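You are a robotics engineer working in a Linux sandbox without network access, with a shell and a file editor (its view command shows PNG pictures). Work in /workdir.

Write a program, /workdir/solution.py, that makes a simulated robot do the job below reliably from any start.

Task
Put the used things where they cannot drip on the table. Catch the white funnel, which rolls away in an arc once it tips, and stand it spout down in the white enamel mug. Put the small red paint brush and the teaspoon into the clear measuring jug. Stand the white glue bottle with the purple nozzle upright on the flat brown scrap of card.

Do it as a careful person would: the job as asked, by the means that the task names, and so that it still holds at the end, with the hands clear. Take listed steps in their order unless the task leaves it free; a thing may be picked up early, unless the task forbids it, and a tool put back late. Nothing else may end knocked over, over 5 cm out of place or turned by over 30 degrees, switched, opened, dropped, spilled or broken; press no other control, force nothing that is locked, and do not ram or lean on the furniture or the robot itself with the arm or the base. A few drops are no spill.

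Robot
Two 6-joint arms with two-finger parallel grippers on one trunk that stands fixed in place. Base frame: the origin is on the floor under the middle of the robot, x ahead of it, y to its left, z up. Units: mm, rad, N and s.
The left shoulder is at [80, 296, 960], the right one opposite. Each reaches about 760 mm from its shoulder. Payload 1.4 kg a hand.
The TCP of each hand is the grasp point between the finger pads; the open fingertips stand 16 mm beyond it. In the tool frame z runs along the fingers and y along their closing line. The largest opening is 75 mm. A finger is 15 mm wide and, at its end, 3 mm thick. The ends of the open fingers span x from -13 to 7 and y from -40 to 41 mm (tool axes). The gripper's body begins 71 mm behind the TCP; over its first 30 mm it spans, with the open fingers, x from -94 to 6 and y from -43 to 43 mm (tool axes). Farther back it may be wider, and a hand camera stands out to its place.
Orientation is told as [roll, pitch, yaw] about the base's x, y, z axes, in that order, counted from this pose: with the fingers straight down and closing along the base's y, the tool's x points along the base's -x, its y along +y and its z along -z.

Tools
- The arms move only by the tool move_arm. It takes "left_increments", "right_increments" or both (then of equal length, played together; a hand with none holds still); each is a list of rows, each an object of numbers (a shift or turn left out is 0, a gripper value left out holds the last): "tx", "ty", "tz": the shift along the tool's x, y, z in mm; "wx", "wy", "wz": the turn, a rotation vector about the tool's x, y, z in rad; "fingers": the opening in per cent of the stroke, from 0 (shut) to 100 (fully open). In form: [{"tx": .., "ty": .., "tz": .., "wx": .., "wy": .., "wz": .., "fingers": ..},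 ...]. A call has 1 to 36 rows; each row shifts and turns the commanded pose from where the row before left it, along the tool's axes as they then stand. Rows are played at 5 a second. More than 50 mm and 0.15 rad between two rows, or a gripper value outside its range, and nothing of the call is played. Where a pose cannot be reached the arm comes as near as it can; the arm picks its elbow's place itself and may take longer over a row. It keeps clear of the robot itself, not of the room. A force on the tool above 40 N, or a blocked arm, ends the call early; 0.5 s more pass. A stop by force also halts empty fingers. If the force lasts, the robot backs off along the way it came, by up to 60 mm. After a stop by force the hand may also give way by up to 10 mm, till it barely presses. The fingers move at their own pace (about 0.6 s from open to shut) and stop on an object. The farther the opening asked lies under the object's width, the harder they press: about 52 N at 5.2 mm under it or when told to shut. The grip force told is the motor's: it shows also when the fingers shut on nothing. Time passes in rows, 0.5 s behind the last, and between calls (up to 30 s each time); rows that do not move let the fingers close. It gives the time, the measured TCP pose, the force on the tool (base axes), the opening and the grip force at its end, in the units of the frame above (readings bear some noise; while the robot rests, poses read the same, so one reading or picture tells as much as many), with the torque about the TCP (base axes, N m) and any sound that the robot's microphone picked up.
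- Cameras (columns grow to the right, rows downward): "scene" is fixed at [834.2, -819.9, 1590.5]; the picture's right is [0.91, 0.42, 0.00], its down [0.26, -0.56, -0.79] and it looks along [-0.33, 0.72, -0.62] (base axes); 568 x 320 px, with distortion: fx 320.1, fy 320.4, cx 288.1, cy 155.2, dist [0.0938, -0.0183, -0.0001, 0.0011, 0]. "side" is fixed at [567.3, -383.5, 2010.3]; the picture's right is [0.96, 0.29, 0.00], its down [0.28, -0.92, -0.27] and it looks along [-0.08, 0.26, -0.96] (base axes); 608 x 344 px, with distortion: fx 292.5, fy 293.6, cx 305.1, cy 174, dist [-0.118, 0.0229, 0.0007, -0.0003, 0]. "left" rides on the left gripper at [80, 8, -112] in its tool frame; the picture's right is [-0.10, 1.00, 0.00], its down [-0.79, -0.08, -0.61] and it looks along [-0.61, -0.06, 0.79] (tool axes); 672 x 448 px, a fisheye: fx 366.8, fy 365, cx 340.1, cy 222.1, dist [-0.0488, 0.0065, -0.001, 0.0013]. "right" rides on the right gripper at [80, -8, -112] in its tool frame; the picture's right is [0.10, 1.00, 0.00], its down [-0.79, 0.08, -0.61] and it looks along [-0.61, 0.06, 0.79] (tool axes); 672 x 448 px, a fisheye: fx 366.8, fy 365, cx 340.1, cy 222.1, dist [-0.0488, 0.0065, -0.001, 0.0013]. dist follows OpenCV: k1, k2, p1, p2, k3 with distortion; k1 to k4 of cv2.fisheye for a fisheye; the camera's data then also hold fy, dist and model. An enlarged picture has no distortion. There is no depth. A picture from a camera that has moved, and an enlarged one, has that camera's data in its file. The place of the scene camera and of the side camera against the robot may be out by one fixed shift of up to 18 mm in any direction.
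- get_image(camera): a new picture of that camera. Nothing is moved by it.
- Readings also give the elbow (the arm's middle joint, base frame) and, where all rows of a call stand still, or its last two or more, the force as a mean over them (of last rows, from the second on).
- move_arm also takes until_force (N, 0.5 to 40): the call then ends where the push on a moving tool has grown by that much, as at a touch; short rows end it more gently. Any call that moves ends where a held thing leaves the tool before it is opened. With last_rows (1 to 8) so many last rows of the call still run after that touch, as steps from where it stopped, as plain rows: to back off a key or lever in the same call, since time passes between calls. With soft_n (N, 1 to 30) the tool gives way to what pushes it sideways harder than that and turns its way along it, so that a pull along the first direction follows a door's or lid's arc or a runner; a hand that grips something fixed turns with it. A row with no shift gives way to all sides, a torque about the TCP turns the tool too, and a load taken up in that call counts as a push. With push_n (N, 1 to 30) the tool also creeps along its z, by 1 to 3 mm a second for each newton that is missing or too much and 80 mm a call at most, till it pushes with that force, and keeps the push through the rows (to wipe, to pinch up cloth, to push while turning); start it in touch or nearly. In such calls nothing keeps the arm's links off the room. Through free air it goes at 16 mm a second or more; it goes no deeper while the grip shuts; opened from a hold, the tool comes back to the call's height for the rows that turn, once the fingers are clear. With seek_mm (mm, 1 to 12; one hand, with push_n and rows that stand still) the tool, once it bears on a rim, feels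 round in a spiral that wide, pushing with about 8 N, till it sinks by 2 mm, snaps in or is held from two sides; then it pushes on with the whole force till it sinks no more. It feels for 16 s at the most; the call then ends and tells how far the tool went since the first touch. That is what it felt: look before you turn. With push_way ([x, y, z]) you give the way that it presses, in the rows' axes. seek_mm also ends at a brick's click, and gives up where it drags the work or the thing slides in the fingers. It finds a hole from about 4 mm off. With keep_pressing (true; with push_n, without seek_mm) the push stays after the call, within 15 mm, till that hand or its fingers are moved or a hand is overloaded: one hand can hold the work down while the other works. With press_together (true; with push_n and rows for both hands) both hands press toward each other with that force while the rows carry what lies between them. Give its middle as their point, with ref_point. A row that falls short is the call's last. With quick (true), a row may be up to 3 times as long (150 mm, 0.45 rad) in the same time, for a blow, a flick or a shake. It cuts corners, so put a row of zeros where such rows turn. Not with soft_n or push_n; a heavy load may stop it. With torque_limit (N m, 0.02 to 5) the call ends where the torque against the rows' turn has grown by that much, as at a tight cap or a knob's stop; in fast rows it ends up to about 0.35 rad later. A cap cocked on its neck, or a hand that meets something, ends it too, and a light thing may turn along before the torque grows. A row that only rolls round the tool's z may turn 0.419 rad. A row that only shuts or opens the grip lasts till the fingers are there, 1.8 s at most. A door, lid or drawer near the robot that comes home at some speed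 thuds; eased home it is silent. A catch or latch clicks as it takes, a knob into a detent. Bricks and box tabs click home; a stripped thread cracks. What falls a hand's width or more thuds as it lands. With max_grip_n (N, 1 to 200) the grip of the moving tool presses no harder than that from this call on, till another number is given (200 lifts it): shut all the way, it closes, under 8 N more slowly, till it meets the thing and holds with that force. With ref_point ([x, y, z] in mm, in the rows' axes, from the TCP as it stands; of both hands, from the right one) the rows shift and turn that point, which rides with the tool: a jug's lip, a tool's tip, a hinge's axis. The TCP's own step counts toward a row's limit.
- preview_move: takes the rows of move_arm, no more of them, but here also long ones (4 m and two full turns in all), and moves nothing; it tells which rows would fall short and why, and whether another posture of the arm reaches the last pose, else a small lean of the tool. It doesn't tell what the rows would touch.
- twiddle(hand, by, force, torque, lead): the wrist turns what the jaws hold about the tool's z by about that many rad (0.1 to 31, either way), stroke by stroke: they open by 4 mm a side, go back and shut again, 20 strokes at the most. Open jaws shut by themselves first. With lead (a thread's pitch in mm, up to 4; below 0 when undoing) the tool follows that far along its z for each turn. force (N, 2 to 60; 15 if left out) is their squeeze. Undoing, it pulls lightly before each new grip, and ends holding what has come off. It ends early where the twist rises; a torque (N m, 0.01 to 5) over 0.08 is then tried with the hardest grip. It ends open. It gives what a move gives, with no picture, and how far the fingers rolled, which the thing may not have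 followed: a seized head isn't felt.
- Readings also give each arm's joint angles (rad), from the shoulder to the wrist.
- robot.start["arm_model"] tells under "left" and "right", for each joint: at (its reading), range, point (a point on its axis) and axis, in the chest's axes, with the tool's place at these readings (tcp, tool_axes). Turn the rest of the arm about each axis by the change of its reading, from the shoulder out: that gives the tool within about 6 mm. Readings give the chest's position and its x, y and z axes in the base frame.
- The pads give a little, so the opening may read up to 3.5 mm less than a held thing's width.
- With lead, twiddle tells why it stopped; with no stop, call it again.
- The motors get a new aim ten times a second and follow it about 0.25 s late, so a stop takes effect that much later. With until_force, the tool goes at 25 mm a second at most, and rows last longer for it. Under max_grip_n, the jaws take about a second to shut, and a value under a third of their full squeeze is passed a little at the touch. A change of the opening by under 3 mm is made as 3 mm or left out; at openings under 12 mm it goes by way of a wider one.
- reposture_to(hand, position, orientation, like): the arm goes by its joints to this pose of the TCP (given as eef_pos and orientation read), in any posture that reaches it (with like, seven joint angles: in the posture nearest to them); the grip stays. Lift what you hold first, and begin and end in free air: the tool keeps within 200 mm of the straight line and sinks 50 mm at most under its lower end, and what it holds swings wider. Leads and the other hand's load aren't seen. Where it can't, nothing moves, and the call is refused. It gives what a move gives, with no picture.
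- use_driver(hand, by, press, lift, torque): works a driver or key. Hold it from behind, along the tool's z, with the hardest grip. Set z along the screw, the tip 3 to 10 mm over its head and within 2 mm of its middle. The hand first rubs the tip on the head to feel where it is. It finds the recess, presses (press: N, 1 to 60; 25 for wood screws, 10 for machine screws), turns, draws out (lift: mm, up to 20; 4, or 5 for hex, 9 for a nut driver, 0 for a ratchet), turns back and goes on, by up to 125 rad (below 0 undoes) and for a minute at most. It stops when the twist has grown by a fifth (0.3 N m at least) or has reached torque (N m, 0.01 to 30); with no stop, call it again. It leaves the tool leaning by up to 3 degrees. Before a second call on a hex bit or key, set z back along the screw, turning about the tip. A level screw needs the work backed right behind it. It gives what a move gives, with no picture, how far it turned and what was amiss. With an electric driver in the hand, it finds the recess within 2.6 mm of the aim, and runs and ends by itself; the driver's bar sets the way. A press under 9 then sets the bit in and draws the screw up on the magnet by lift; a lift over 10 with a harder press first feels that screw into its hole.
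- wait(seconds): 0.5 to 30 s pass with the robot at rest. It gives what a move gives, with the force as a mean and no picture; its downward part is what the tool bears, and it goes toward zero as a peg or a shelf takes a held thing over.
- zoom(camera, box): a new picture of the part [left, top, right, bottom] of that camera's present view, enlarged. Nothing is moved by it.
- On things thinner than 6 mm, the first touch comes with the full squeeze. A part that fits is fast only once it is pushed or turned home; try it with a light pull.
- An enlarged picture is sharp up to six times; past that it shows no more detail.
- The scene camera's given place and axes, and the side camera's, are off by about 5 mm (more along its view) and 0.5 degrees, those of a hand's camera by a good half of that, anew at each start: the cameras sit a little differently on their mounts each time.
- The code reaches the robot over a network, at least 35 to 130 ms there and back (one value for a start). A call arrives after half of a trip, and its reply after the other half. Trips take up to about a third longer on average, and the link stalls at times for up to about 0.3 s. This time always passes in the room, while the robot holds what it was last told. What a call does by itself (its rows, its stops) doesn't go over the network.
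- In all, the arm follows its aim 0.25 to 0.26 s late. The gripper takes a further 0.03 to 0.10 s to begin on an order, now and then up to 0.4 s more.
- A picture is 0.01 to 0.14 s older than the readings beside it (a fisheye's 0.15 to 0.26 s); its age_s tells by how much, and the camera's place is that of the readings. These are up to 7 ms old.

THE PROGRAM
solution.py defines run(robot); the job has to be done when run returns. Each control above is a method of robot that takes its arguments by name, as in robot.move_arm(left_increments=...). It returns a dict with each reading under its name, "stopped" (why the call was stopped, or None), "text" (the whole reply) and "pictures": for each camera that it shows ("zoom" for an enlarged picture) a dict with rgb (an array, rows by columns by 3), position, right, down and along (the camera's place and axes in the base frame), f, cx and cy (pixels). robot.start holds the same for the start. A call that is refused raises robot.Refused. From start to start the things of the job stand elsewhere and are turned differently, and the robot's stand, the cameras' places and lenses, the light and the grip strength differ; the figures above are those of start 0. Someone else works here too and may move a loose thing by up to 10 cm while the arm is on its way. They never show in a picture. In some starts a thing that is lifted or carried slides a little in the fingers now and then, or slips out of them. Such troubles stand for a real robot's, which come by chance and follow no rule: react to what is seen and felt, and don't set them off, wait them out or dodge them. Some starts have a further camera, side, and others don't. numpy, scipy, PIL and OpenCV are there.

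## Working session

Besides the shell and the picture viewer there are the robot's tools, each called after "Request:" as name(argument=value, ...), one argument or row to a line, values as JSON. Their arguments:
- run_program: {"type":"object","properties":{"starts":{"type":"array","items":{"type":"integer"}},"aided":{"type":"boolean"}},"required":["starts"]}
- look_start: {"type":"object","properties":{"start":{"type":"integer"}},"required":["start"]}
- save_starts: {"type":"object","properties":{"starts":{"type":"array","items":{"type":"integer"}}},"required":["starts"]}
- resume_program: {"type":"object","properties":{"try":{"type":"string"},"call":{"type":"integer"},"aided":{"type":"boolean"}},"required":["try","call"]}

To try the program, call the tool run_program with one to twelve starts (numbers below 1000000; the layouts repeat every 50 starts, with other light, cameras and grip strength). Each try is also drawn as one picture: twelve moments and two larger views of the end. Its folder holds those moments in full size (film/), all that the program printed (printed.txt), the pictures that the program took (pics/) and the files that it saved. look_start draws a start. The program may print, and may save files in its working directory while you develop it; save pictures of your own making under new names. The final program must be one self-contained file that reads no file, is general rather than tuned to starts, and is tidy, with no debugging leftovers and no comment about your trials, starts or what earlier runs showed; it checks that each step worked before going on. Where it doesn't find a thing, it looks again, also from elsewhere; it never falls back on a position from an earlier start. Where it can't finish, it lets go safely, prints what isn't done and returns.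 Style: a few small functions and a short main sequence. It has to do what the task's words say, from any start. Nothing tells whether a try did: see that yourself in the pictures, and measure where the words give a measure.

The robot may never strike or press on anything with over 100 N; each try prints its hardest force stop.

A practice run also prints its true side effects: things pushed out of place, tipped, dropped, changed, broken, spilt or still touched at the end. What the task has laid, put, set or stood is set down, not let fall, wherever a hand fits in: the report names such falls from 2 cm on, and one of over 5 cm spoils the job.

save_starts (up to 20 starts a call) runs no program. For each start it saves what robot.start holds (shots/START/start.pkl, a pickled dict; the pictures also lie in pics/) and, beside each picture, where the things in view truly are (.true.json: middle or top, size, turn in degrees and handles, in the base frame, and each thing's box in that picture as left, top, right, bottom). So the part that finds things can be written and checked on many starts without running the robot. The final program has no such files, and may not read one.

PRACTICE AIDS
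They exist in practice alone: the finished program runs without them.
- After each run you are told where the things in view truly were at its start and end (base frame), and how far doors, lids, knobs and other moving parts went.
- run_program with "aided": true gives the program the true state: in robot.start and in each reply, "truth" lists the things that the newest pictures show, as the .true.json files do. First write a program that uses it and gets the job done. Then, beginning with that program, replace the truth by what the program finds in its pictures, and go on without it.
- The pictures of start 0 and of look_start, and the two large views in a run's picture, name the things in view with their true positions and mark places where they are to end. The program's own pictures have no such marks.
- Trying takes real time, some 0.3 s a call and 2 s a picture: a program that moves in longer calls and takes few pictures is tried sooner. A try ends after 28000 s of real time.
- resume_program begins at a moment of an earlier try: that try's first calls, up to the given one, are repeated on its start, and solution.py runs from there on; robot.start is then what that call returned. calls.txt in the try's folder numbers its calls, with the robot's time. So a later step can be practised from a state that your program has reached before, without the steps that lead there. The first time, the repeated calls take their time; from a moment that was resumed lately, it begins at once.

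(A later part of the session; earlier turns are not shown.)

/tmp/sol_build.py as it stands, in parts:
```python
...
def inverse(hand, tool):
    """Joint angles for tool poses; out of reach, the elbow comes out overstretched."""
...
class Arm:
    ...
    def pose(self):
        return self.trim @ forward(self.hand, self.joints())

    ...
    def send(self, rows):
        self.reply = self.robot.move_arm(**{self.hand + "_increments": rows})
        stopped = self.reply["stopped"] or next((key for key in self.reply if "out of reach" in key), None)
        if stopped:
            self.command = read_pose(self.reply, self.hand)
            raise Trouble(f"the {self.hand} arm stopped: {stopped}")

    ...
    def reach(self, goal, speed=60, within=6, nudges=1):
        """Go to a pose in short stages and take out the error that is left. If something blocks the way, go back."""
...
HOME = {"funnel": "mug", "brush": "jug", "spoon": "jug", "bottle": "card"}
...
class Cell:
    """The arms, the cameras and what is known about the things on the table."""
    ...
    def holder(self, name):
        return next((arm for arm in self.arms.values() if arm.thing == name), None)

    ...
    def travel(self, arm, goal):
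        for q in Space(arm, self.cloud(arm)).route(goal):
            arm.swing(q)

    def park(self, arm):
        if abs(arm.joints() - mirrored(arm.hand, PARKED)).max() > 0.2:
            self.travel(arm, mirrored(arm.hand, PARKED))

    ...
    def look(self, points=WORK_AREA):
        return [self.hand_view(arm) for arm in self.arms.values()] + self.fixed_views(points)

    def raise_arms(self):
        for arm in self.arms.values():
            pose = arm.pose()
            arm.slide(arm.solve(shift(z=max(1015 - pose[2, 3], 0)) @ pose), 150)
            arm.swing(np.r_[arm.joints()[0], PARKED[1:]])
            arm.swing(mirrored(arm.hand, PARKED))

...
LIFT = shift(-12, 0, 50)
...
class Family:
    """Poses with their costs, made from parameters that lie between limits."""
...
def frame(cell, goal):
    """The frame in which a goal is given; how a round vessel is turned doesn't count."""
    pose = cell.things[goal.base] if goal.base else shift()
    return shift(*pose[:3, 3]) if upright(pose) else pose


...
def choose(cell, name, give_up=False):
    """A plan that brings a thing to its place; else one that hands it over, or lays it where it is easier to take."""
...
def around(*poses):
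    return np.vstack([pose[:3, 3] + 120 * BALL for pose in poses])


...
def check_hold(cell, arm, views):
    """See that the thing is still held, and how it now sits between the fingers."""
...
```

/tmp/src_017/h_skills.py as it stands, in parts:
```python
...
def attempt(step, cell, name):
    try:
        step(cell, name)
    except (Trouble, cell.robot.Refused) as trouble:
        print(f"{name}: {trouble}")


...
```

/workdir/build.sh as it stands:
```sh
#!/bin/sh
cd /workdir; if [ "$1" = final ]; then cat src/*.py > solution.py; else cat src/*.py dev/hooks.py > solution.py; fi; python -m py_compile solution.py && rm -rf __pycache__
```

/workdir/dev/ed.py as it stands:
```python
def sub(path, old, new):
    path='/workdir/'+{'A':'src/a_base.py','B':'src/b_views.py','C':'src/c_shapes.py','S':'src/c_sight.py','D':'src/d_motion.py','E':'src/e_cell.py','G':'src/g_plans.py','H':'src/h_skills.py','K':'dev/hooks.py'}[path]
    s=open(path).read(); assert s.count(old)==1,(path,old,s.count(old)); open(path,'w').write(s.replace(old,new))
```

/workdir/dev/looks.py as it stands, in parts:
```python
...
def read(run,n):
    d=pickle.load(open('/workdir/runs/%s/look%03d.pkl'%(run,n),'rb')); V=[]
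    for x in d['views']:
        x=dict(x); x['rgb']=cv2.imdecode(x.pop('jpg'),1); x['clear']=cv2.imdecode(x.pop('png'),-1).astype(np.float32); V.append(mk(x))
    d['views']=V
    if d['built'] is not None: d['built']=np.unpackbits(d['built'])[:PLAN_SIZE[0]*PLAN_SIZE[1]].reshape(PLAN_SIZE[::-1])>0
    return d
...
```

View /workdir/runs/028_start150/film.png

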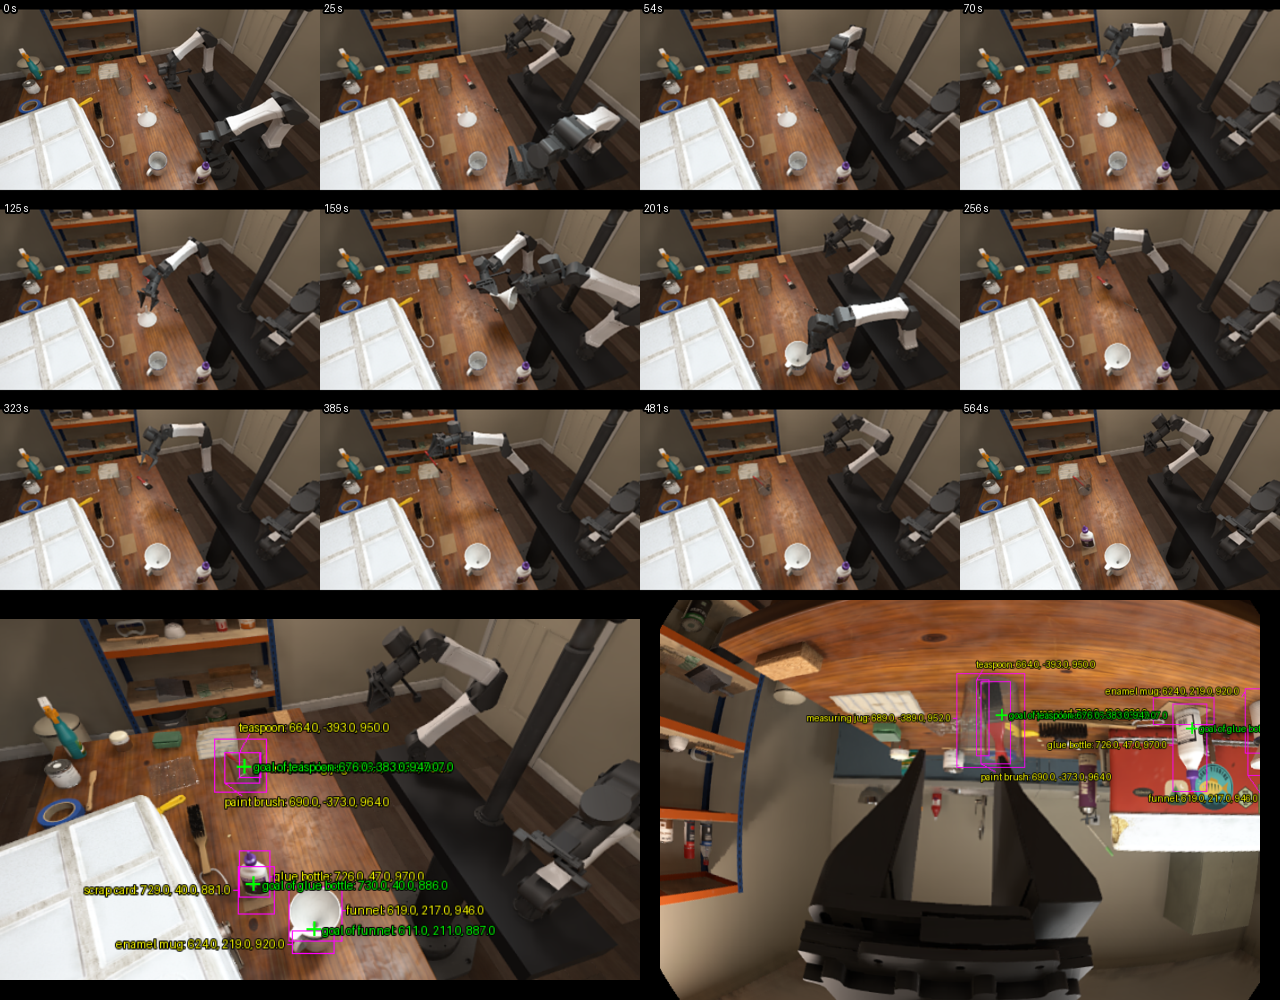

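```bash
cd /workdir; awk '$1>=541' runs/028_start147/log.txt | cut -c1-190 | head -30; cd dev; python - <<'E'
from ed import sub
sub('H', """    job.arm.reach(LIFT @ job.arm.pose())
    check_hold(cell, job.arm, cell.look(around(job.arm.pose())))
""", """    job.arm.reach(LIFT @ job.arm.pose())
""")
sub('H', """    cell.park(giver)
    check_hold(cell, job.arm, cell.look(around(job.arm.pose())))
""", """    cell.park(giver)
""")
sub('H', """has moved or""" if 0 else """turns out to have changed.\"\"\"
    for _ in range(4):
        job = choose(cell, name, give_up)
        planned = frame(cell, job.goal) @ job.above @ job.hold
        cell.travel(job.arm, inverse(job.arm.hand, planned))
        job.arm.reach(planned)
""", """turns out to have changed.\"\"\"
    arm = cell.holder(name)
    check_hold(cell, arm, cell.look(around(arm.pose())))
    for _ in range(4):
        job = choose(cell, name, give_up)
        planned = frame(cell, job.goal) @ job.above @ job.hold
        cell.travel(arm, inverse(arm.hand, planned))
        arm.reach(planned)
""")
E
cd ..; ./build.sh
```

```text
 541  679 !! TROUBLE in send : the left arm stopped: stopped in row 7 (left hand): the held thing left the tool; the commanded pose is now the measured one
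 541  679 DELIVER bottle
 542  679     fingers l 0 26.30
 542  679 CARRY bottle
 542  679 CHOOSE bottle
 542  680  plan bottle left by_body card 31.73 tool z [0.9 0.1 -0.4] [0.9 -0.2 -0.4] down [729 139 883] [0.0 0.0 1.0]
 542  680     route 1
 549  684     reach l [0.7 0.4 7.3] gap 7.3 bias [0.2 -0.8 -0.6 -3.3 -0.3 0.3]
 551  687   look 36 carry check_way 4 l -- r [-1.4 0.5 2.1]
 551  687    displ right side scene 0.44 0.00 [-15.8 4.7 -1.1]
 551  687    hold bottle w 26.30 m 0.43 0.47 0.46 0.47 0.36 0.44 0.35 0.31 change [44.8 1.2 16.1] [0.1 -0.4 -0.0] err [-0.6 1.2 1.7] true tilt 3 yaw -19.0 low 4 est tilt 2
 551  687    locate card 0.60  moved 0.5 err [-0.9 -0.2 1.0] true tilt 0 yaw -90.0 low 0
 551  687 CHOOSE bottle
 551  688  plan bottle left by_body card 28.45 tool z [0.9 -0.2 -0.3] [0.9 -0.2 -0.4] down [729 140 883] [0.0 0.0 1.0]
 551  688     route 1
 557  691     reach l [-0.2 -0.5 7.7] gap 7.7 bias [0.1 -2.5 -0.9 -3.0 -0.1 0.4]
 559  694   look 37 carry check_way 5 l -- r [-2.0 1.1 2.5]
 559  694    displ right side scene 0.44 0.00 [-14.7 2.8 -2.1]
 559  695    hold bottle w 26.30 m 0.46 0.47 0.47 0.47 0.44 0.48 0.33 0.30 change [1.7 0.3 -0.1] [0.1 -0.2 0.2] err [-1.0 0.6 0.3] true tilt 4 yaw -20.0 low 49 est tilt 4
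 559  695    locate card 0.59  moved 0.1 err [-0.8 -0.2 1.0] true tilt 0 yaw -90.0 low 0
 559  695 SET_DOWN ('left', 'by_body', 'card')
 563  696     reach l [0.2 0.9 -0.2] gap 0.9 bias [0.1 -1.6 0.7 -3.7 0.1 -0.2]
 566  697     reach l [0.6 -0.6 -17.3] gap 17.3 bias [0.0 -1.3 1.6 -3.9 -0.1 -0.2]
 569  701   look 38 set_down check_way 4 l -- r [-1.9 1.1 2.6]
 569  701    displ right side scene 0.45 0.00 [0.4 -0.0 0.5]
 569  701    hold bottle w 26.30 m 0.46 0.47 0.47 0.49 0.39 0.46 0.39 0.37 change [-0.6 -0.2 -0.7] [0.1 -0.0 -0.1] err [-0.6 -0.1 1.8] true tilt 3 yaw -20.0 low 38 est tilt 3
 569  701    locate card 0.59  moved 1.7 err [0.9 -0.3 1.0] true tilt 0 yaw -90.0 low 0
 579  706 LET_GO
 580  706     fingers l 75 74.80
 585  708     route 1
```

Request:
run_program(
  starts=[201,203,208,210,213,215,222,224],
  aided=true,
)

```text
start 201: the program ran to its end; ended at 562 s after 461 calls; force stops 0; side effects: none; picture: runs/029_start201/film.png
truly, at the start (base frame, mm): funnel middle [592.0, -31.0, 942.0], turned -2.0 degrees; enamel mug middle [538.0, 203.0, 920.0], turned -17.0 degrees; paint brush middle [426.0, -382.0, 887.0], turned -75.0 degrees; measuring jug middle [647.0, -275.0, 952.0], turned -158.0 degrees; teaspoon middle [481.0, 38.0, 887.0], turned 85.0 degrees; glue bottle middle [494.0, 313.0, 967.0], turned -120.0 degrees; scrap card middle [729.0, 140.0, 881.0], turned -90.0 degrees; sanding block middle [480.0, -600.0, 895.0], turned -90.0 degrees
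truly, at the end (base frame, mm): funnel middle [540.0, 197.0, 946.0], turned -23.0 degrees; enamel mug middle [538.0, 203.0, 920.0], turned -17.0 degrees; paint brush middle [696.0, -273.0, 970.0], turned 177.0 degrees; measuring jug middle [647.0, -275.0, 952.0], turned -158.0 degrees; teaspoon middle [664.0, -254.0, 935.0], turned -169.0 degrees; glue bottle middle [729.0, 141.0, 970.0], turned -104.0 degrees; scrap card middle [729.0, 140.0, 881.0], turned -90.0 degrees; sanding block middle [480.0, -600.0, 895.0], turned -90.0 degrees
truly, parts that move: cooler latch turns from 0 (shut) to 90 (open) degrees: -0 at the start, -0 to -0 on the way, -0 at the end; tool case clasp turns from 0 (shut) to 75 (open) degrees: 0 at the start, 0 to 0 on the way, 0 at the end; plain end carrying handle turns from 0 (shut) to 168 (open) degrees: -0 at the start, -0 to -0 on the way, -0 at the end; cooler lid turns from 0 (shut) to 100 (open) degrees: -0 at the start, -0 to -0 on the way, -0 at the end; drain end carrying handle turns from 0 (shut) to 168 (open) degrees: -0 at the start, -0 to -0 on the way, -0 at the end
spoon: the right arm stopped: stopped in row 9 (right hand): the held thing left the tool; the commanded pose is now the measured one

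start 203: the program ran to its end; ended at 532 s after 451 calls; force stops 0; side effects: none; picture: runs/029_start203/film.png
truly, at the start (base frame, mm): funnel middle [395.0, 51.0, 942.0], turned 80.0 degrees; enamel mug middle [583.0, 368.0, 920.0], turned -29.0 degrees; paint brush middle [394.0, -413.0, 887.0], turned -63.0 degrees; measuring jug middle [629.0, -285.0, 952.0], turned 118.0 degrees; teaspoon middle [516.0, -125.0, 887.0], turned -25.0 degrees; glue bottle middle [415.0, 269.0, 967.0], turned 175.0 degrees; scrap card middle [679.0, 140.0, 881.0], turned -90.0 degrees; sanding block middle [430.0, -600.0, 895.0], turned -90.0 degrees
truly, at the end (base frame, mm): funnel middle [573.0, 369.0, 946.0], turned -56.0 degrees; enamel mug middle [583.0, 368.0, 920.0], turned -29.0 degrees; paint brush middle [672.0, -299.0, 970.0], turned 178.0 degrees; measuring jug middle [629.0, -285.0, 952.0], turned 119.0 degrees; teaspoon middle [646.0, -302.0, 948.0], turned -179.0 degrees; glue bottle middle [679.0, 142.0, 970.0], turned 150.0 degrees; scrap card middle [679.0, 140.0, 881.0], turned -90.0 degrees; sanding block middle [430.0, -600.0, 895.0], turned -90.0 degrees
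truly, parts that move: cooler latch turns from 0 (shut) to 90 (open) degrees: -0 at the start, -0 to -0 on the way, -0 at the end; tool case clasp turns from 0 (shut) to 75 (open) degrees: 0 at the start, 0 to 0 on the way, 0 at the end; plain end carrying handle turns from 0 (shut) to 168 (open) degrees: -0 at the start, -0 to -0 on the way, -0 at the end; tool case lid turns from 0 (shut) to 105 (open) degrees: -0 at the start, -0 to -0 on the way, -0 at the end; cooler lid turns from 0 (shut) to 100 (open) degrees: -0 at the start, -0 to -0 on the way, -0 at the end; drain end carrying handle turns from 0 (shut) to 168 (open) degrees: -0 at the start, -0 to -0 on the way, -0 at the end

start 208: the program ran to its end; ended at 749 s after 670 calls; force stops 0; side effects: none; picture: runs/029_start208/film.png
truly, at the start (base frame, mm): funnel middle [397.0, 50.0, 942.0], turned 103.0 degrees; enamel mug middle [529.0, 273.0, 920.0], turned 52.0 degrees; paint brush middle [394.0, -438.0, 887.0], turned -126.0 degrees; measuring jug middle [568.0, -413.0, 952.0], turned -179.0 degrees; teaspoon middle [515.0, -121.0, 887.0], turned 1.0 degrees; glue bottle middle [376.0, 327.0, 967.0], turned 118.0 degrees; scrap card middle [679.0, 90.0, 881.0], turned -90.0 degrees; sanding block middle [430.0, -650.0, 895.0], turned -90.0 degrees
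truly, at the end (base frame, mm): funnel middle [502.0, 259.0, 946.0], turned -169.0 degrees; enamel mug middle [529.0, 273.0, 920.0], turned 52.0 degrees; paint brush middle [622.0, -426.0, 970.0], turned 159.0 degrees; measuring jug middle [572.0, -414.0, 952.0], turned 180.0 degrees; teaspoon middle [588.0, -419.0, 945.0], turned 160.0 degrees; glue bottle middle [683.0, 90.0, 970.0], turned 155.0 degrees; scrap card middle [679.0, 90.0, 881.0], turned -90.0 degrees; sanding block middle [430.0, -650.0, 895.0], turned -90.0 degrees
truly, parts that move: cooler latch turns from 0 (shut) to 90 (open) degrees: -0 at the start, -0 to -0 on the way, -0 at the end; tool case clasp turns from 0 (shut) to 75 (open) degrees: 0 at the start, 0 to 0 on the way, 0 at the end; tool case lid turns from 0 (shut) to 105 (open) degrees: -0 at the start, -0 to -0 on the way, -0 at the end; plain end carrying handle turns from 0 (shut) to 168 (open) degrees: -0 at the start, -0 to -0 on the way, -0 at the end; cooler lid turns from 0 (shut) to 100 (open) degrees: -0 at the start, -0 to -0 on the way, -0 at the end; drain end carrying handle turns from 0 (shut) to 168 (open) degrees: -0 at the start, -0 to -0 on the way, -0 at the end
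brush: the right arm stopped: stopped in row 9 (right hand): the held thing left the tool; the commanded pose is now the measured one
brush: the brush has moved

start 210: the program ran to its end; ended at 515 s after 435 calls; force stops 0; side effects: none; picture: runs/029_start210/film.png
truly, at the start (base frame, mm): funnel middle [486.0, 3.0, 942.0], turned 49.0 degrees; enamel mug middle [613.0, 222.0, 920.0], turned 18.0 degrees; paint brush middle [454.0, -468.0, 887.0], turned -108.0 degrees; measuring jug middle [694.0, -340.0, 952.0], turned -176.0 degrees; teaspoon middle [479.0, -172.0, 887.0], turned -171.0 degrees; glue bottle middle [475.0, 204.0, 967.0], turned 129.0 degrees; scrap card middle [729.0, 40.0, 881.0], turned -90.0 degrees; sanding block middle [480.0, -700.0, 895.0], turned -90.0 degrees
truly, at the end (base frame, mm): funnel middle [590.0, 210.0, 946.0], turned -136.0 degrees; enamel mug middle [613.0, 222.0, 920.0], turned 18.0 degrees; paint brush middle [746.0, -349.0, 970.0], turned 160.0 degrees; measuring jug middle [694.0, -340.0, 952.0], turned -175.0 degrees; teaspoon middle [729.0, -334.0, 944.0], turned -168.0 degrees; glue bottle middle [732.0, 43.0, 970.0], turned 158.0 degrees; scrap card middle [729.0, 40.0, 881.0], turned -90.0 degrees
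truly, parts that move: cooler latch turns from 0 (shut) to 90 (open) degrees: -0 at the start, -0 to -0 on the way, -0 at the end; tool case clasp turns from 0 (shut) to 75 (open) degrees: 0 at the start, 0 to 0 on the way, 0 at the end; tool case lid turns from 0 (shut) to 105 (open) degrees: -0 at the start, -0 to -0 on the way, -0 at the end; plain end carrying handle turns from 0 (shut) to 168 (open) degrees: -0 at the start, -0 to -0 on the way, -0 at the end; cooler lid turns from 0 (shut) to 100 (open) degrees: -0 at the start, -0 to -0 on the way, -0 at the end; drain end carrying handle turns from 0 (shut) to 168 (open) degrees: -0 at the start, -0 to -0 on the way, -0 at the end

start 213: the program ran to its end; ended at 769 s after 641 calls; force stops 0; side effects: none; picture: runs/029_start213/film.png
truly, at the start (base frame, mm): funnel middle [576.0, 73.0, 942.0], turned -169.0 degrees; enamel mug middle [573.0, 238.0, 920.0], turned 19.0 degrees; paint brush middle [442.0, -291.0, 887.0], turned 44.0 degrees; measuring jug middle [677.0, -280.0, 952.0], turned 138.0 degrees; teaspoon middle [539.0, -92.0, 887.0], turned -60.0 degrees; glue bottle middle [414.0, 223.0, 967.0], turned -15.0 degrees; scrap card middle [729.0, 90.0, 881.0], turned -90.0 degrees; sanding block middle [480.0, -650.0, 895.0], turned -90.0 degrees
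truly, at the end (base frame, mm): funnel middle [554.0, 243.0, 946.0], turned 136.0 degrees; enamel mug middle [573.0, 238.0, 920.0], turned 19.0 degrees; paint brush middle [720.0, -293.0, 969.0], turned 178.0 degrees; measuring jug middle [676.0, -283.0, 952.0], turned 137.0 degrees; teaspoon middle [688.0, -295.0, 943.0], turned 178.0 degrees; glue bottle middle [731.0, 93.0, 970.0], turned -17.0 degrees; scrap card middle [729.0, 90.0, 881.0], turned -90.0 degrees
truly, parts that move: cooler latch turns from 0 (shut) to 90 (open) degrees: -0 at the start, -0 to -0 on the way, -0 at the end; tool case clasp turns from 0 (shut) to 75 (open) degrees: 0 at the start, 0 to 0 on the way, 0 at the end; plain end carrying handle turns from 0 (shut) to 168 (open) degrees: -0 at the start, -0 to -0 on the way, -0 at the end; tool case lid turns from 0 (shut) to 105 (open) degrees: -0 at the start, -0 to -0 on the way, -0 at the end; cooler lid turns from 0 (shut) to 100 (open) degrees: -0 at the start, -0 to -0 on the way, -0 at the end; drain end carrying handle turns from 0 (shut) to 168 (open) degrees: -0 at the start, -0 to -0 on the way, -0 at the end
brush: the brush has moved
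spoon: the right arm stopped: stopped in row 7 (right hand): the held thing left the tool; the commanded pose is now the measured one

start 215: the program ran to its end; ended at 460 s after 388 calls; force stops 0; side effects: none; picture: runs/029_start215/film.png
truly, at the start (base frame, mm): funnel middle [501.0, 87.0, 942.0], turned 13.0 degrees; enamel mug middle [583.0, 327.0, 920.0], turned 162.0 degrees; paint brush middle [400.0, -402.0, 887.0], turned -86.0 degrees; measuring jug middle [650.0, -258.0, 952.0], turned -134.0 degrees; teaspoon middle [460.0, -110.0, 887.0], turned -33.0 degrees; glue bottle middle [369.0, 270.0, 967.0], turned 97.0 degrees; scrap card middle [679.0, 90.0, 881.0], turned -90.0 degrees; sanding block middle [430.0, -650.0, 895.0], turned -90.0 degrees
truly, at the end (base frame, mm): funnel middle [605.0, 330.0, 946.0], turned 36.0 degrees; enamel mug middle [583.0, 327.0, 920.0], turned 162.0 degrees; paint brush middle [696.0, -249.0, 970.0], turned 180.0 degrees; measuring jug middle [650.0, -258.0, 952.0], turned -134.0 degrees; teaspoon middle [676.0, -228.0, 945.0], turned -135.0 degrees; glue bottle middle [683.0, 65.0, 970.0], turned 30.0 degrees; scrap card middle [679.0, 90.0, 881.0], turned -90.0 degrees; sanding block middle [430.0, -650.0, 895.0], turned -90.0 degrees
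truly, parts that move: cooler latch turns from 0 (shut) to 90 (open) degrees: -0 at the start, -0 to -0 on the way, -0 at the end; tool case clasp turns from 0 (shut) to 75 (open) degrees: 0 at the start, 0 to 0 on the way, 0 at the end; plain end carrying handle turns from 0 (shut) to 168 (open) degrees: -0 at the start, -0 to -0 on the way, -0 at the end; tool case lid turns from 0 (shut) to 105 (open) degrees: -0 at the start, -0 to -0 on the way, -0 at the end; cooler lid turns from 0 (shut) to 100 (open) degrees: -0 at the start, -0 to -0 on the way, -0 at the end; drain end carrying handle turns from 0 (shut) to 168 (open) degrees: -0 at the start, -0 to -0 on the way, -0 at the end

start 222: the program ran to its end; ended at 501 s after 470 calls; force stops 0; side effects: none; picture: runs/029_start222/film.png
truly, at the start (base frame, mm): funnel middle [596.0, 83.0, 942.0], turned -30.0 degrees; enamel mug middle [625.0, 317.0, 920.0], turned 149.0 degrees; paint brush middle [451.0, -278.0, 887.0], turned 126.0 degrees; measuring jug middle [713.0, -337.0, 952.0], turned 119.0 degrees; teaspoon middle [455.0, -95.0, 887.0], turned 51.0 degrees; glue bottle middle [487.0, 213.0, 967.0], turned -26.0 degrees; scrap card middle [729.0, 40.0, 881.0], turned -90.0 degrees; sanding block middle [480.0, -700.0, 895.0], turned -90.0 degrees
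truly, at the end (base frame, mm): funnel middle [645.0, 317.0, 946.0], turned 43.0 degrees; enamel mug middle [625.0, 317.0, 920.0], turned 149.0 degrees; paint brush middle [757.0, -357.0, 971.0], turned -178.0 degrees; measuring jug middle [713.0, -337.0, 952.0], turned 119.0 degrees; teaspoon middle [738.0, -349.0, 951.0], turned 175.0 degrees; glue bottle middle [729.0, 41.0, 970.0], turned -21.0 degrees; scrap card middle [729.0, 40.0, 881.0], turned -90.0 degrees
truly, parts that move: cooler latch turns from 0 (shut) to 90 (open) degrees: -0 at the start, -0 to -0 on the way, -0 at the end; tool case clasp turns from 0 (shut) to 75 (open) degrees: 0 at the start, 0 to 0 on the way, 0 at the end; plain end carrying handle turns from 0 (shut) to 168 (open) degrees: -0 at the start, -0 to -0 on the way, -0 at the end; tool case lid turns from 0 (shut) to 105 (open) degrees: -0 at the start, -0 to -0 on the way, -0 at the end; cooler lid turns from 0 (shut) to 100 (open) degrees: -0 at the start, -0 to -0 on the way, -0 at the end; drain end carrying handle turns from 0 (shut) to 168 (open) degrees: -0 at the start, -0 to -0 on the way, -0 at the end

start 224: the program ran to its end; ended at 423 s after 391 calls; force stops 0; side effects: none; picture: runs/029_start224/film.png
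truly, at the start (base frame, mm): funnel middle [534.0, 40.0, 942.0], turned -115.0 degrees; enamel mug middle [559.0, 310.0, 920.0], turned -58.0 degrees; paint brush middle [427.0, -250.0, 887.0], turned -3.0 degrees; measuring jug middle [527.0, -372.0, 952.0], turned 175.0 degrees; teaspoon middle [399.0, -81.0, 887.0], turned 103.0 degrees; glue bottle middle [357.0, 256.0, 967.0], turned 91.0 degrees; scrap card middle [679.0, 90.0, 881.0], turned -90.0 degrees; sanding block middle [430.0, -650.0, 895.0], turned -90.0 degrees
truly, at the end (base frame, mm): funnel middle [546.0, 333.0, 946.0], turned 114.0 degrees; enamel mug middle [559.0, 310.0, 920.0], turned -58.0 degrees; paint brush middle [553.0, -390.0, 965.0], turned 116.0 degrees; measuring jug middle [527.0, -372.0, 952.0], turned 175.0 degrees; teaspoon middle [558.0, -358.0, 936.0], turned 156.0 degrees; glue bottle middle [685.0, 77.0, 970.0], turned 32.0 degrees; scrap card middle [679.0, 90.0, 881.0], turned -90.0 degrees; sanding block middle [430.0, -650.0, 895.0], turned -90.0 degrees
truly, parts that move: cooler latch turns from 0 (shut) to 90 (open) degrees: -0 at the start, -0 to -0 on the way, -0 at the end; tool case clasp turns from 0 (shut) to 75 (open) degrees: 0 at the start, 0 to 0 on the way, 0 at the end; tool case lid turns from 0 (shut) to 105 (open) degrees: -0 at the start, -0 to -0 on the way, -0 at the end; plain end carrying handle turns from 0 (shut) to 168 (open) degrees: -0 at the start, -0 to -0 on the way, -0 at the end; cooler lid turns from 0 (shut) to 100 (open) degrees: -0 at the start, -0 to -0 on the way, -0 at the end; drain end carrying handle turns from 0 (shut) to 168 (open) degrees: -0 at the start, -0 to -0 on the way, -0 at the end
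```

```bash
cd /workdir; for s in 215 224; do grep -E "plan bottle|hold bottle|IN_PLACE bottle" runs/029_start$s/log.txt | cut -c1-200; done; for s in 201 208 213; do echo == $s; grep -E "TROUBLE|IN_PLACE|SOUND|UNSEEN|survey|TAKE" runs/029_start$s/log.txt | cut -c1-130; done
```

```text
 383  559  plan bottle left by_cap card 17.00 tool z [1.0 -0.1 -0.1] [1.0 -0.2 -0.1] down [684 88.0 883] [-0.0 0.0 1.0]
 383  561  plan bottle right by_body card 26.14 tool z [-0.1 1.0 -0.2] [0.8 0.5 -0.2] down [682 67.3 883] [-0.0 0.0 1.0]
 383  563  plan bottle right by_cap card 16.85 tool z [0.7 0.7 0.0] [0.8 0.5 0.0] down [684 88.0 883] [-0.0 0.0 1.0]
 419  583    hold bottle w 40.80 m 0.47 0.47 0.47 0.48 0.42 0.47 0.13 0.20 change [1.1 0.5 -0.1] [-0.4 0.2 0.6] err [3.8 -2.2 -0.9] true tilt 2 yaw 96.0 low 46 est tilt 2
 419  585  plan bottle right by_body card 28.00 tool z [-0.1 1.0 -0.3] [0.8 0.5 -0.2] down [684 64.0 883] [-0.0 0.0 1.0]
 428  593    hold bottle w 40.80 m 0.46 0.47 0.46 0.46 0.48 0.48 0.31 0.38 change [0.2 -0.1 0.1] [-0.0 0.1 0.7] err [5.3 -2.3 1.4] true tilt 5 yaw 29.0 low 59 est tilt 4
 437  601    hold bottle w 40.80 m 0.45 0.49 0.44 0.48 0.42 0.38 0.32 0.36 change [0.0 0.1 0.3] [0.0 0.1 -0.2] err [4.4 -2.0 2.3] true tilt 2 yaw 30.0 low 15 est tilt 1
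 459  618 IN_PLACE bottle True best 0.53 err [4.3 -2.7 -2.5] true tilt 0 yaw 30.0 low 3 est tilt 0
 354  523  plan bottle left by_cap card 17.00 tool z [0.7 -0.6 -0.3] [0.7 -0.6 -0.3] down [674 88.6 883] [-0.0 -0.0 1.0]
 354  525  plan bottle right by_body card 27.99 tool z [-0.0 1.0 -0.3] [0.8 0.5 -0.3] down [674 69.0 883] [-0.0 -0.0 1.0]
 354  530  plan bottle right by_cap card 16.99 tool z [0.9 0.5 0.0] [0.9 0.5 0.0] down [674 88.5 883] [-0.0 -0.0 1.0]
 390  549    hold bottle w 41.10 m 0.44 0.42 0.43 0.42 0.43 0.43 0.20 0.22 change [0.6 1.7 0.7] [-0.2 0.6 0.8] err [-7.0 0.6 -0.2] true tilt 1 yaw 91.0 low 44 est tilt 2
 390  551  plan bottle right by_body card 29.51 tool z [-0.0 1.0 -0.3] [0.8 0.5 -0.3] down [674 74.5 883] [-0.0 -0.0 1.0]
 398  558    hold bottle w 41.10 m 0.50 0.47 change [0.4 0.2 0.2] [0.3 -0.3 -0.2] err [-3.1 -1.7 -0.9] true tilt 5 yaw 32.0 low 55 est tilt 4
 406  565    hold bottle w 41.10 m 0.49 0.51 0.52 0.53 0.49 0.39 0.26 0.35 change [0.5 0.0 0.5] [0.0 1.2 0.1] err [-5.6 -1.6 1.7] true tilt 2 yaw 32.0 low 17 est tilt 0
 423  574 IN_PLACE bottle True best 0.56 err [-4.0 -2.5 -2.5] true tilt 0 yaw 32.0 low 3 est tilt 0
== 201
  81   62 survey dumped 1 22 uncharted 0
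  81  275 TAKE ('right', 'by_spout', None)
 144  317 TAKE ('left', 'by_rim', 'mug')
 213  375 IN_PLACE funnel True best 0.57 err [8.3 -4.1 0.1] true tilt 174 yaw -23.0 low -5 est tilt 6
 216  385 TAKE ('right', 'by_handle', 'jug')
 284  432 IN_PLACE brush True best 0.54 err [6.9 1.0 3.1] true tilt 76 yaw 179.0 low 3 est tilt 16
 288  456 TAKE ('right', 'by_handle', None)
 327  479 !! TROUBLE in send : the right arm stopped: stopped in row 9 (right hand): the held thing left the tool; the commanded p
 407  530 survey dumped 22 22 uncharted 0
 407  549 TAKE ('right', 'by_handle', 'jug')
 480  621 IN_PLACE spoon True best 0.42 err [8.1 0.8 -2.4] true tilt 51 yaw -169.0 low -4 est tilt 42
 490  634 TAKE ('left', 'by_cap', 'card')
 561  684 IN_PLACE bottle True best 0.50 err [8.0 -2.5 -2.5] true tilt 0 yaw -104.0 low 3 est tilt 0
== 208
  83   85 survey dumped 1 27 uncharted 0
  83  307 TAKE ('right', 'by_spout', None)
 149  349 TAKE ('left', 'by_rim', 'mug')
 223  412 IN_PLACE funnel True best 0.52 err [7.6 12.0 0.5] true tilt 172 yaw -169.0 low -7 est tilt 8
 226  428 TAKE ('right', 'by_handle', 'jug')
 263  457 !! TROUBLE in send : the right arm stopped: stopped in row 9 (right hand): the held thing left the tool; the commanded p
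 344  504 survey dumped 16 27 uncharted 0
 344  528 TAKE ('right', 'by_handle', None)
 364  546 !! TROUBLE in take : the brush has moved
 380  567 TAKE ('right', 'by_handle', None)
 449  631 TAKE ('right', 'by_handle', 'jug')
 518  677 IN_PLACE brush True best 0.55 err [17.1 12.8 3.4] true tilt 76 yaw 159.0 low 3 est tilt 16
 522  694 TAKE ('right', 'by_handle', None)
 588  743 TAKE ('right', 'by_handle', 'jug')
 662  801 IN_PLACE spoon True best 0.46 err [8.8 18.1 -0.6] true tilt 62 yaw 160.0 low 0 est tilt 41
 673  818 TAKE ('left', 'by_body', 'card')
 748  864 IN_PLACE bottle True best 0.56 err [10.7 14.4 -2.5] true tilt 0 yaw 155.0 low 3 est tilt 0
== 213
  83   79 survey dumped 1 22 uncharted 0
  83  285 TAKE ('right', 'by_spout', None)
 151  321 TAKE ('left', 'by_rim', 'mug')
 231  394 IN_PLACE funnel True best 0.49 err [-4.0 -5.4 0.8] true tilt 180 yaw 136.0 low 4 est tilt 1
 240  411 TAKE ('right', 'by_handle', None)
 303  467 TAKE ('right', 'by_handle', 'jug')
 316  479 !! TROUBLE in take : the brush has moved
 333  499 TAKE ('right', 'by_handle', 'jug')
 403  551 IN_PLACE brush True best 0.51 err [-3.4 -6.3 1.9] true tilt 73 yaw -178.0 low 3 est tilt 18
 407  578 TAKE ('left', 'by_handle', None)
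 481  641 TAKE ('right', 'by_handle', 'jug')
 521  667 !! TROUBLE in send : the right arm stopped: stopped in row 7 (right hand): the held thing left the tool; the commanded p
 604  713 survey dumped 37 22 uncharted 0
 604  726 TAKE ('right', 'by_handle', 'jug')
 684  786 IN_PLACE spoon True best 0.43 err [0.7 -1.4 -6.2] true tilt 125 yaw 178.0 low 2 est tilt 30
 695  800 TAKE ('left', 'by_body', 'card')
 768  846 IN_PLACE bottle True best 0.55 err [-4.5 -6.0 -2.5] true tilt 0 yaw -17.0 low 3 est tilt 0
```

View /workdir/runs/029_start215/film.png

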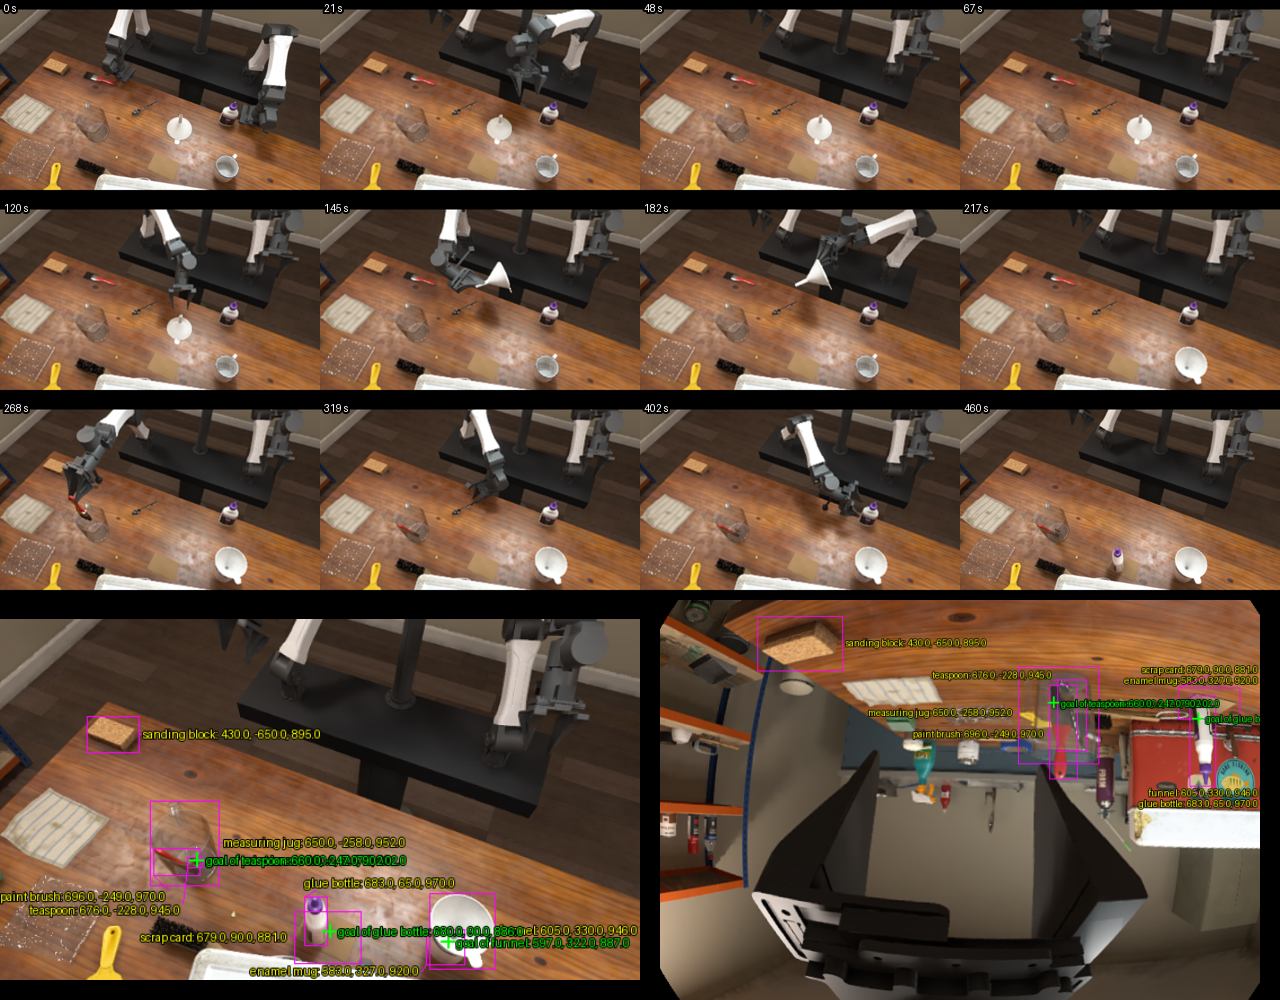

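```bash
cd /workdir/dev; python - <<'E'
from ed import sub
sub('G', "0.15 * abs(x) + 0.6 * abs(y)", "0.3 * abs(x) + 0.6 * abs(y)")
sub('G', "Family(on_card, (-24, 24), (-14, 14)", "Family(on_card, (-18, 18), (-12, 12)")
sub('D', """            self.command = poses[min(first + 36, count)]
            self.send(rows[first:first + 36])
""", """            self.send(rows[first:first + 36])
            self.command = poses[min(first + 36, count)]
""")
sub('H', '''def run(robot):
    cell = Cell(robot)
    cell.raise_arms()
    for name in HOME:
        for step in [deliver] * 14 + [give_up] * 2 + [put_down]:
            try:
                if name not in cell.done:
                    step(cell, name)
            except (Trouble, robot.Refused) as trouble:
                print(f"{name}: {trouble}")
''', '''def attempt(step, cell, *arguments):
    """Do a step; if it goes wrong, tell why and leave it to the next one to look afresh."""
    try:
        step(cell, *arguments)
    except (Trouble, cell.robot.Refused) as trouble:
        print(step.__name__, *arguments, "-", trouble)


def run(robot):
    cell = Cell(robot)
    attempt(Cell.raise_arms, cell)
    for name in HOME:
        for step in [deliver] * 14 + [give_up] * 2 + [put_down]:
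            if name not in cell.done:
                attempt(step, cell, name)
''')
E
cd ..; ./build.sh; python - <<'E'
import glob,re
for f in sorted(glob.glob('/workdir/runs/019*/log.txt')+glob.glob('/workdir/runs/02*/log.txt')):
    L=open(f).read().split('\n'); step=name=None; t0=0
    for i,l in enumerate(L):
        w=l.split()
        if len(w)<3: continue
        if w[2] in('PICK_UP','CARRY','SET_DOWN','HAND_OVER'): step=w[2]
        if w[2]=='DELIVER': name=w[3]
        if w[2]=='fingers' and w[4]=='0': t0=int(w[0])
        if 'left the tool' in l or 'no longer held' in l:
            nxt=next((x for x in L[i:] if 'locate '+name in x or 'IN_PLACE '+name in x),'')
            print(f.split('/')[-2][:3]+f.split('/')[-2][9:],name,step,int(w[0])-t0,'s',re.sub(r'first.*?false \S+','',' '.join(nxt.split()[2:]))[:60].split('err')[0])
E
```

```text
0191 brush CARRY 12 s IN_PLACE brush False best 0.67 
0191 bottle PICK_UP 2 s locate bottle 0.57  [637 120 901] 
0191 bottle CARRY 9 s locate bottle 0.57  [637 120 901] 
01926 spoon PICK_UP 2 s IN_PLACE spoon False best 0.55 
01926 spoon PICK_UP 3 s IN_PLACE spoon False best 0.56 
01941 spoon PICK_UP 1 s IN_PLACE spoon False best 0.52 
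01945 bottle PICK_UP 2 s locate bottle 0.51  [383 201 955] 
02049 spoon CARRY 15 s IN_PLACE spoon False best 0.61 
0207 brush CARRY 13 s IN_PLACE brush False best 0.65 
0207 spoon PICK_UP 2 s IN_PLACE spoon False best 0.62 
02111 brush CARRY 12 s IN_PLACE brush False best 0.68 
02111 spoon PICK_UP 2 s IN_PLACE spoon False best 0.64 
02112 brush PICK_UP 2 s IN_PLACE brush False best 0.67 
0212 brush PICK_UP 3 s IN_PLACE brush False best 0.66 
022119 brush PICK_UP 3 s locate brush 0.67  [466 -411 887] 
022119 brush PICK_UP 6 s locate brush 0.68  [456 -406 887] 
022119 brush PICK_UP 6 s locate brush 0.68  [456 -406 887] 
022119 spoon CARRY 4 s IN_PLACE spoon False unknown
022119 bottle PICK_UP 2 s locate bottle 0.57  [456 372 955] 
022121 spoon CARRY 10 s locate spoon 0.56  [472 -293 887] 
025123 spoon PICK_UP 2 s locate spoon 0.57  [476 -271 887] 
025123 spoon PICK_UP 2 s locate spoon 0.61  [529 -343 887] 
027138 spoon CARRY 12 s locate spoon 0.51  [437 -98.1 887] 
027138 spoon SET_DOWN 21 s IN_PLACE spoon True best 0.36 
027184 bottle PICK_UP 2 s locate bottle 0.54  [442 173 955] 
028147 bottle PICK_UP 3 s locate bottle 0.56 moved 3.7 
028148 spoon PICK_UP 2 s locate spoon 0.61  [474 -382 887] 
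028150 brush CARRY 12 s locate brush 0.67  [524 -422 887] 
029201 spoon CARRY 10 s locate spoon 0.63  [526 -104 887] 
029208 brush CARRY 12 s locate brush 0.67  [469 -396 887] 
029213 spoon CARRY 11 s locate spoon 0.48  [422 -167 887] 
```

```bash
cd /workdir; echo '{"226":{"drop":["funnel","by_spout",0.3]},"227":{"drop":["bottle","by_body",0.4]}}' > dev/test.json; ./build.sh
```

```text
(no output)
```

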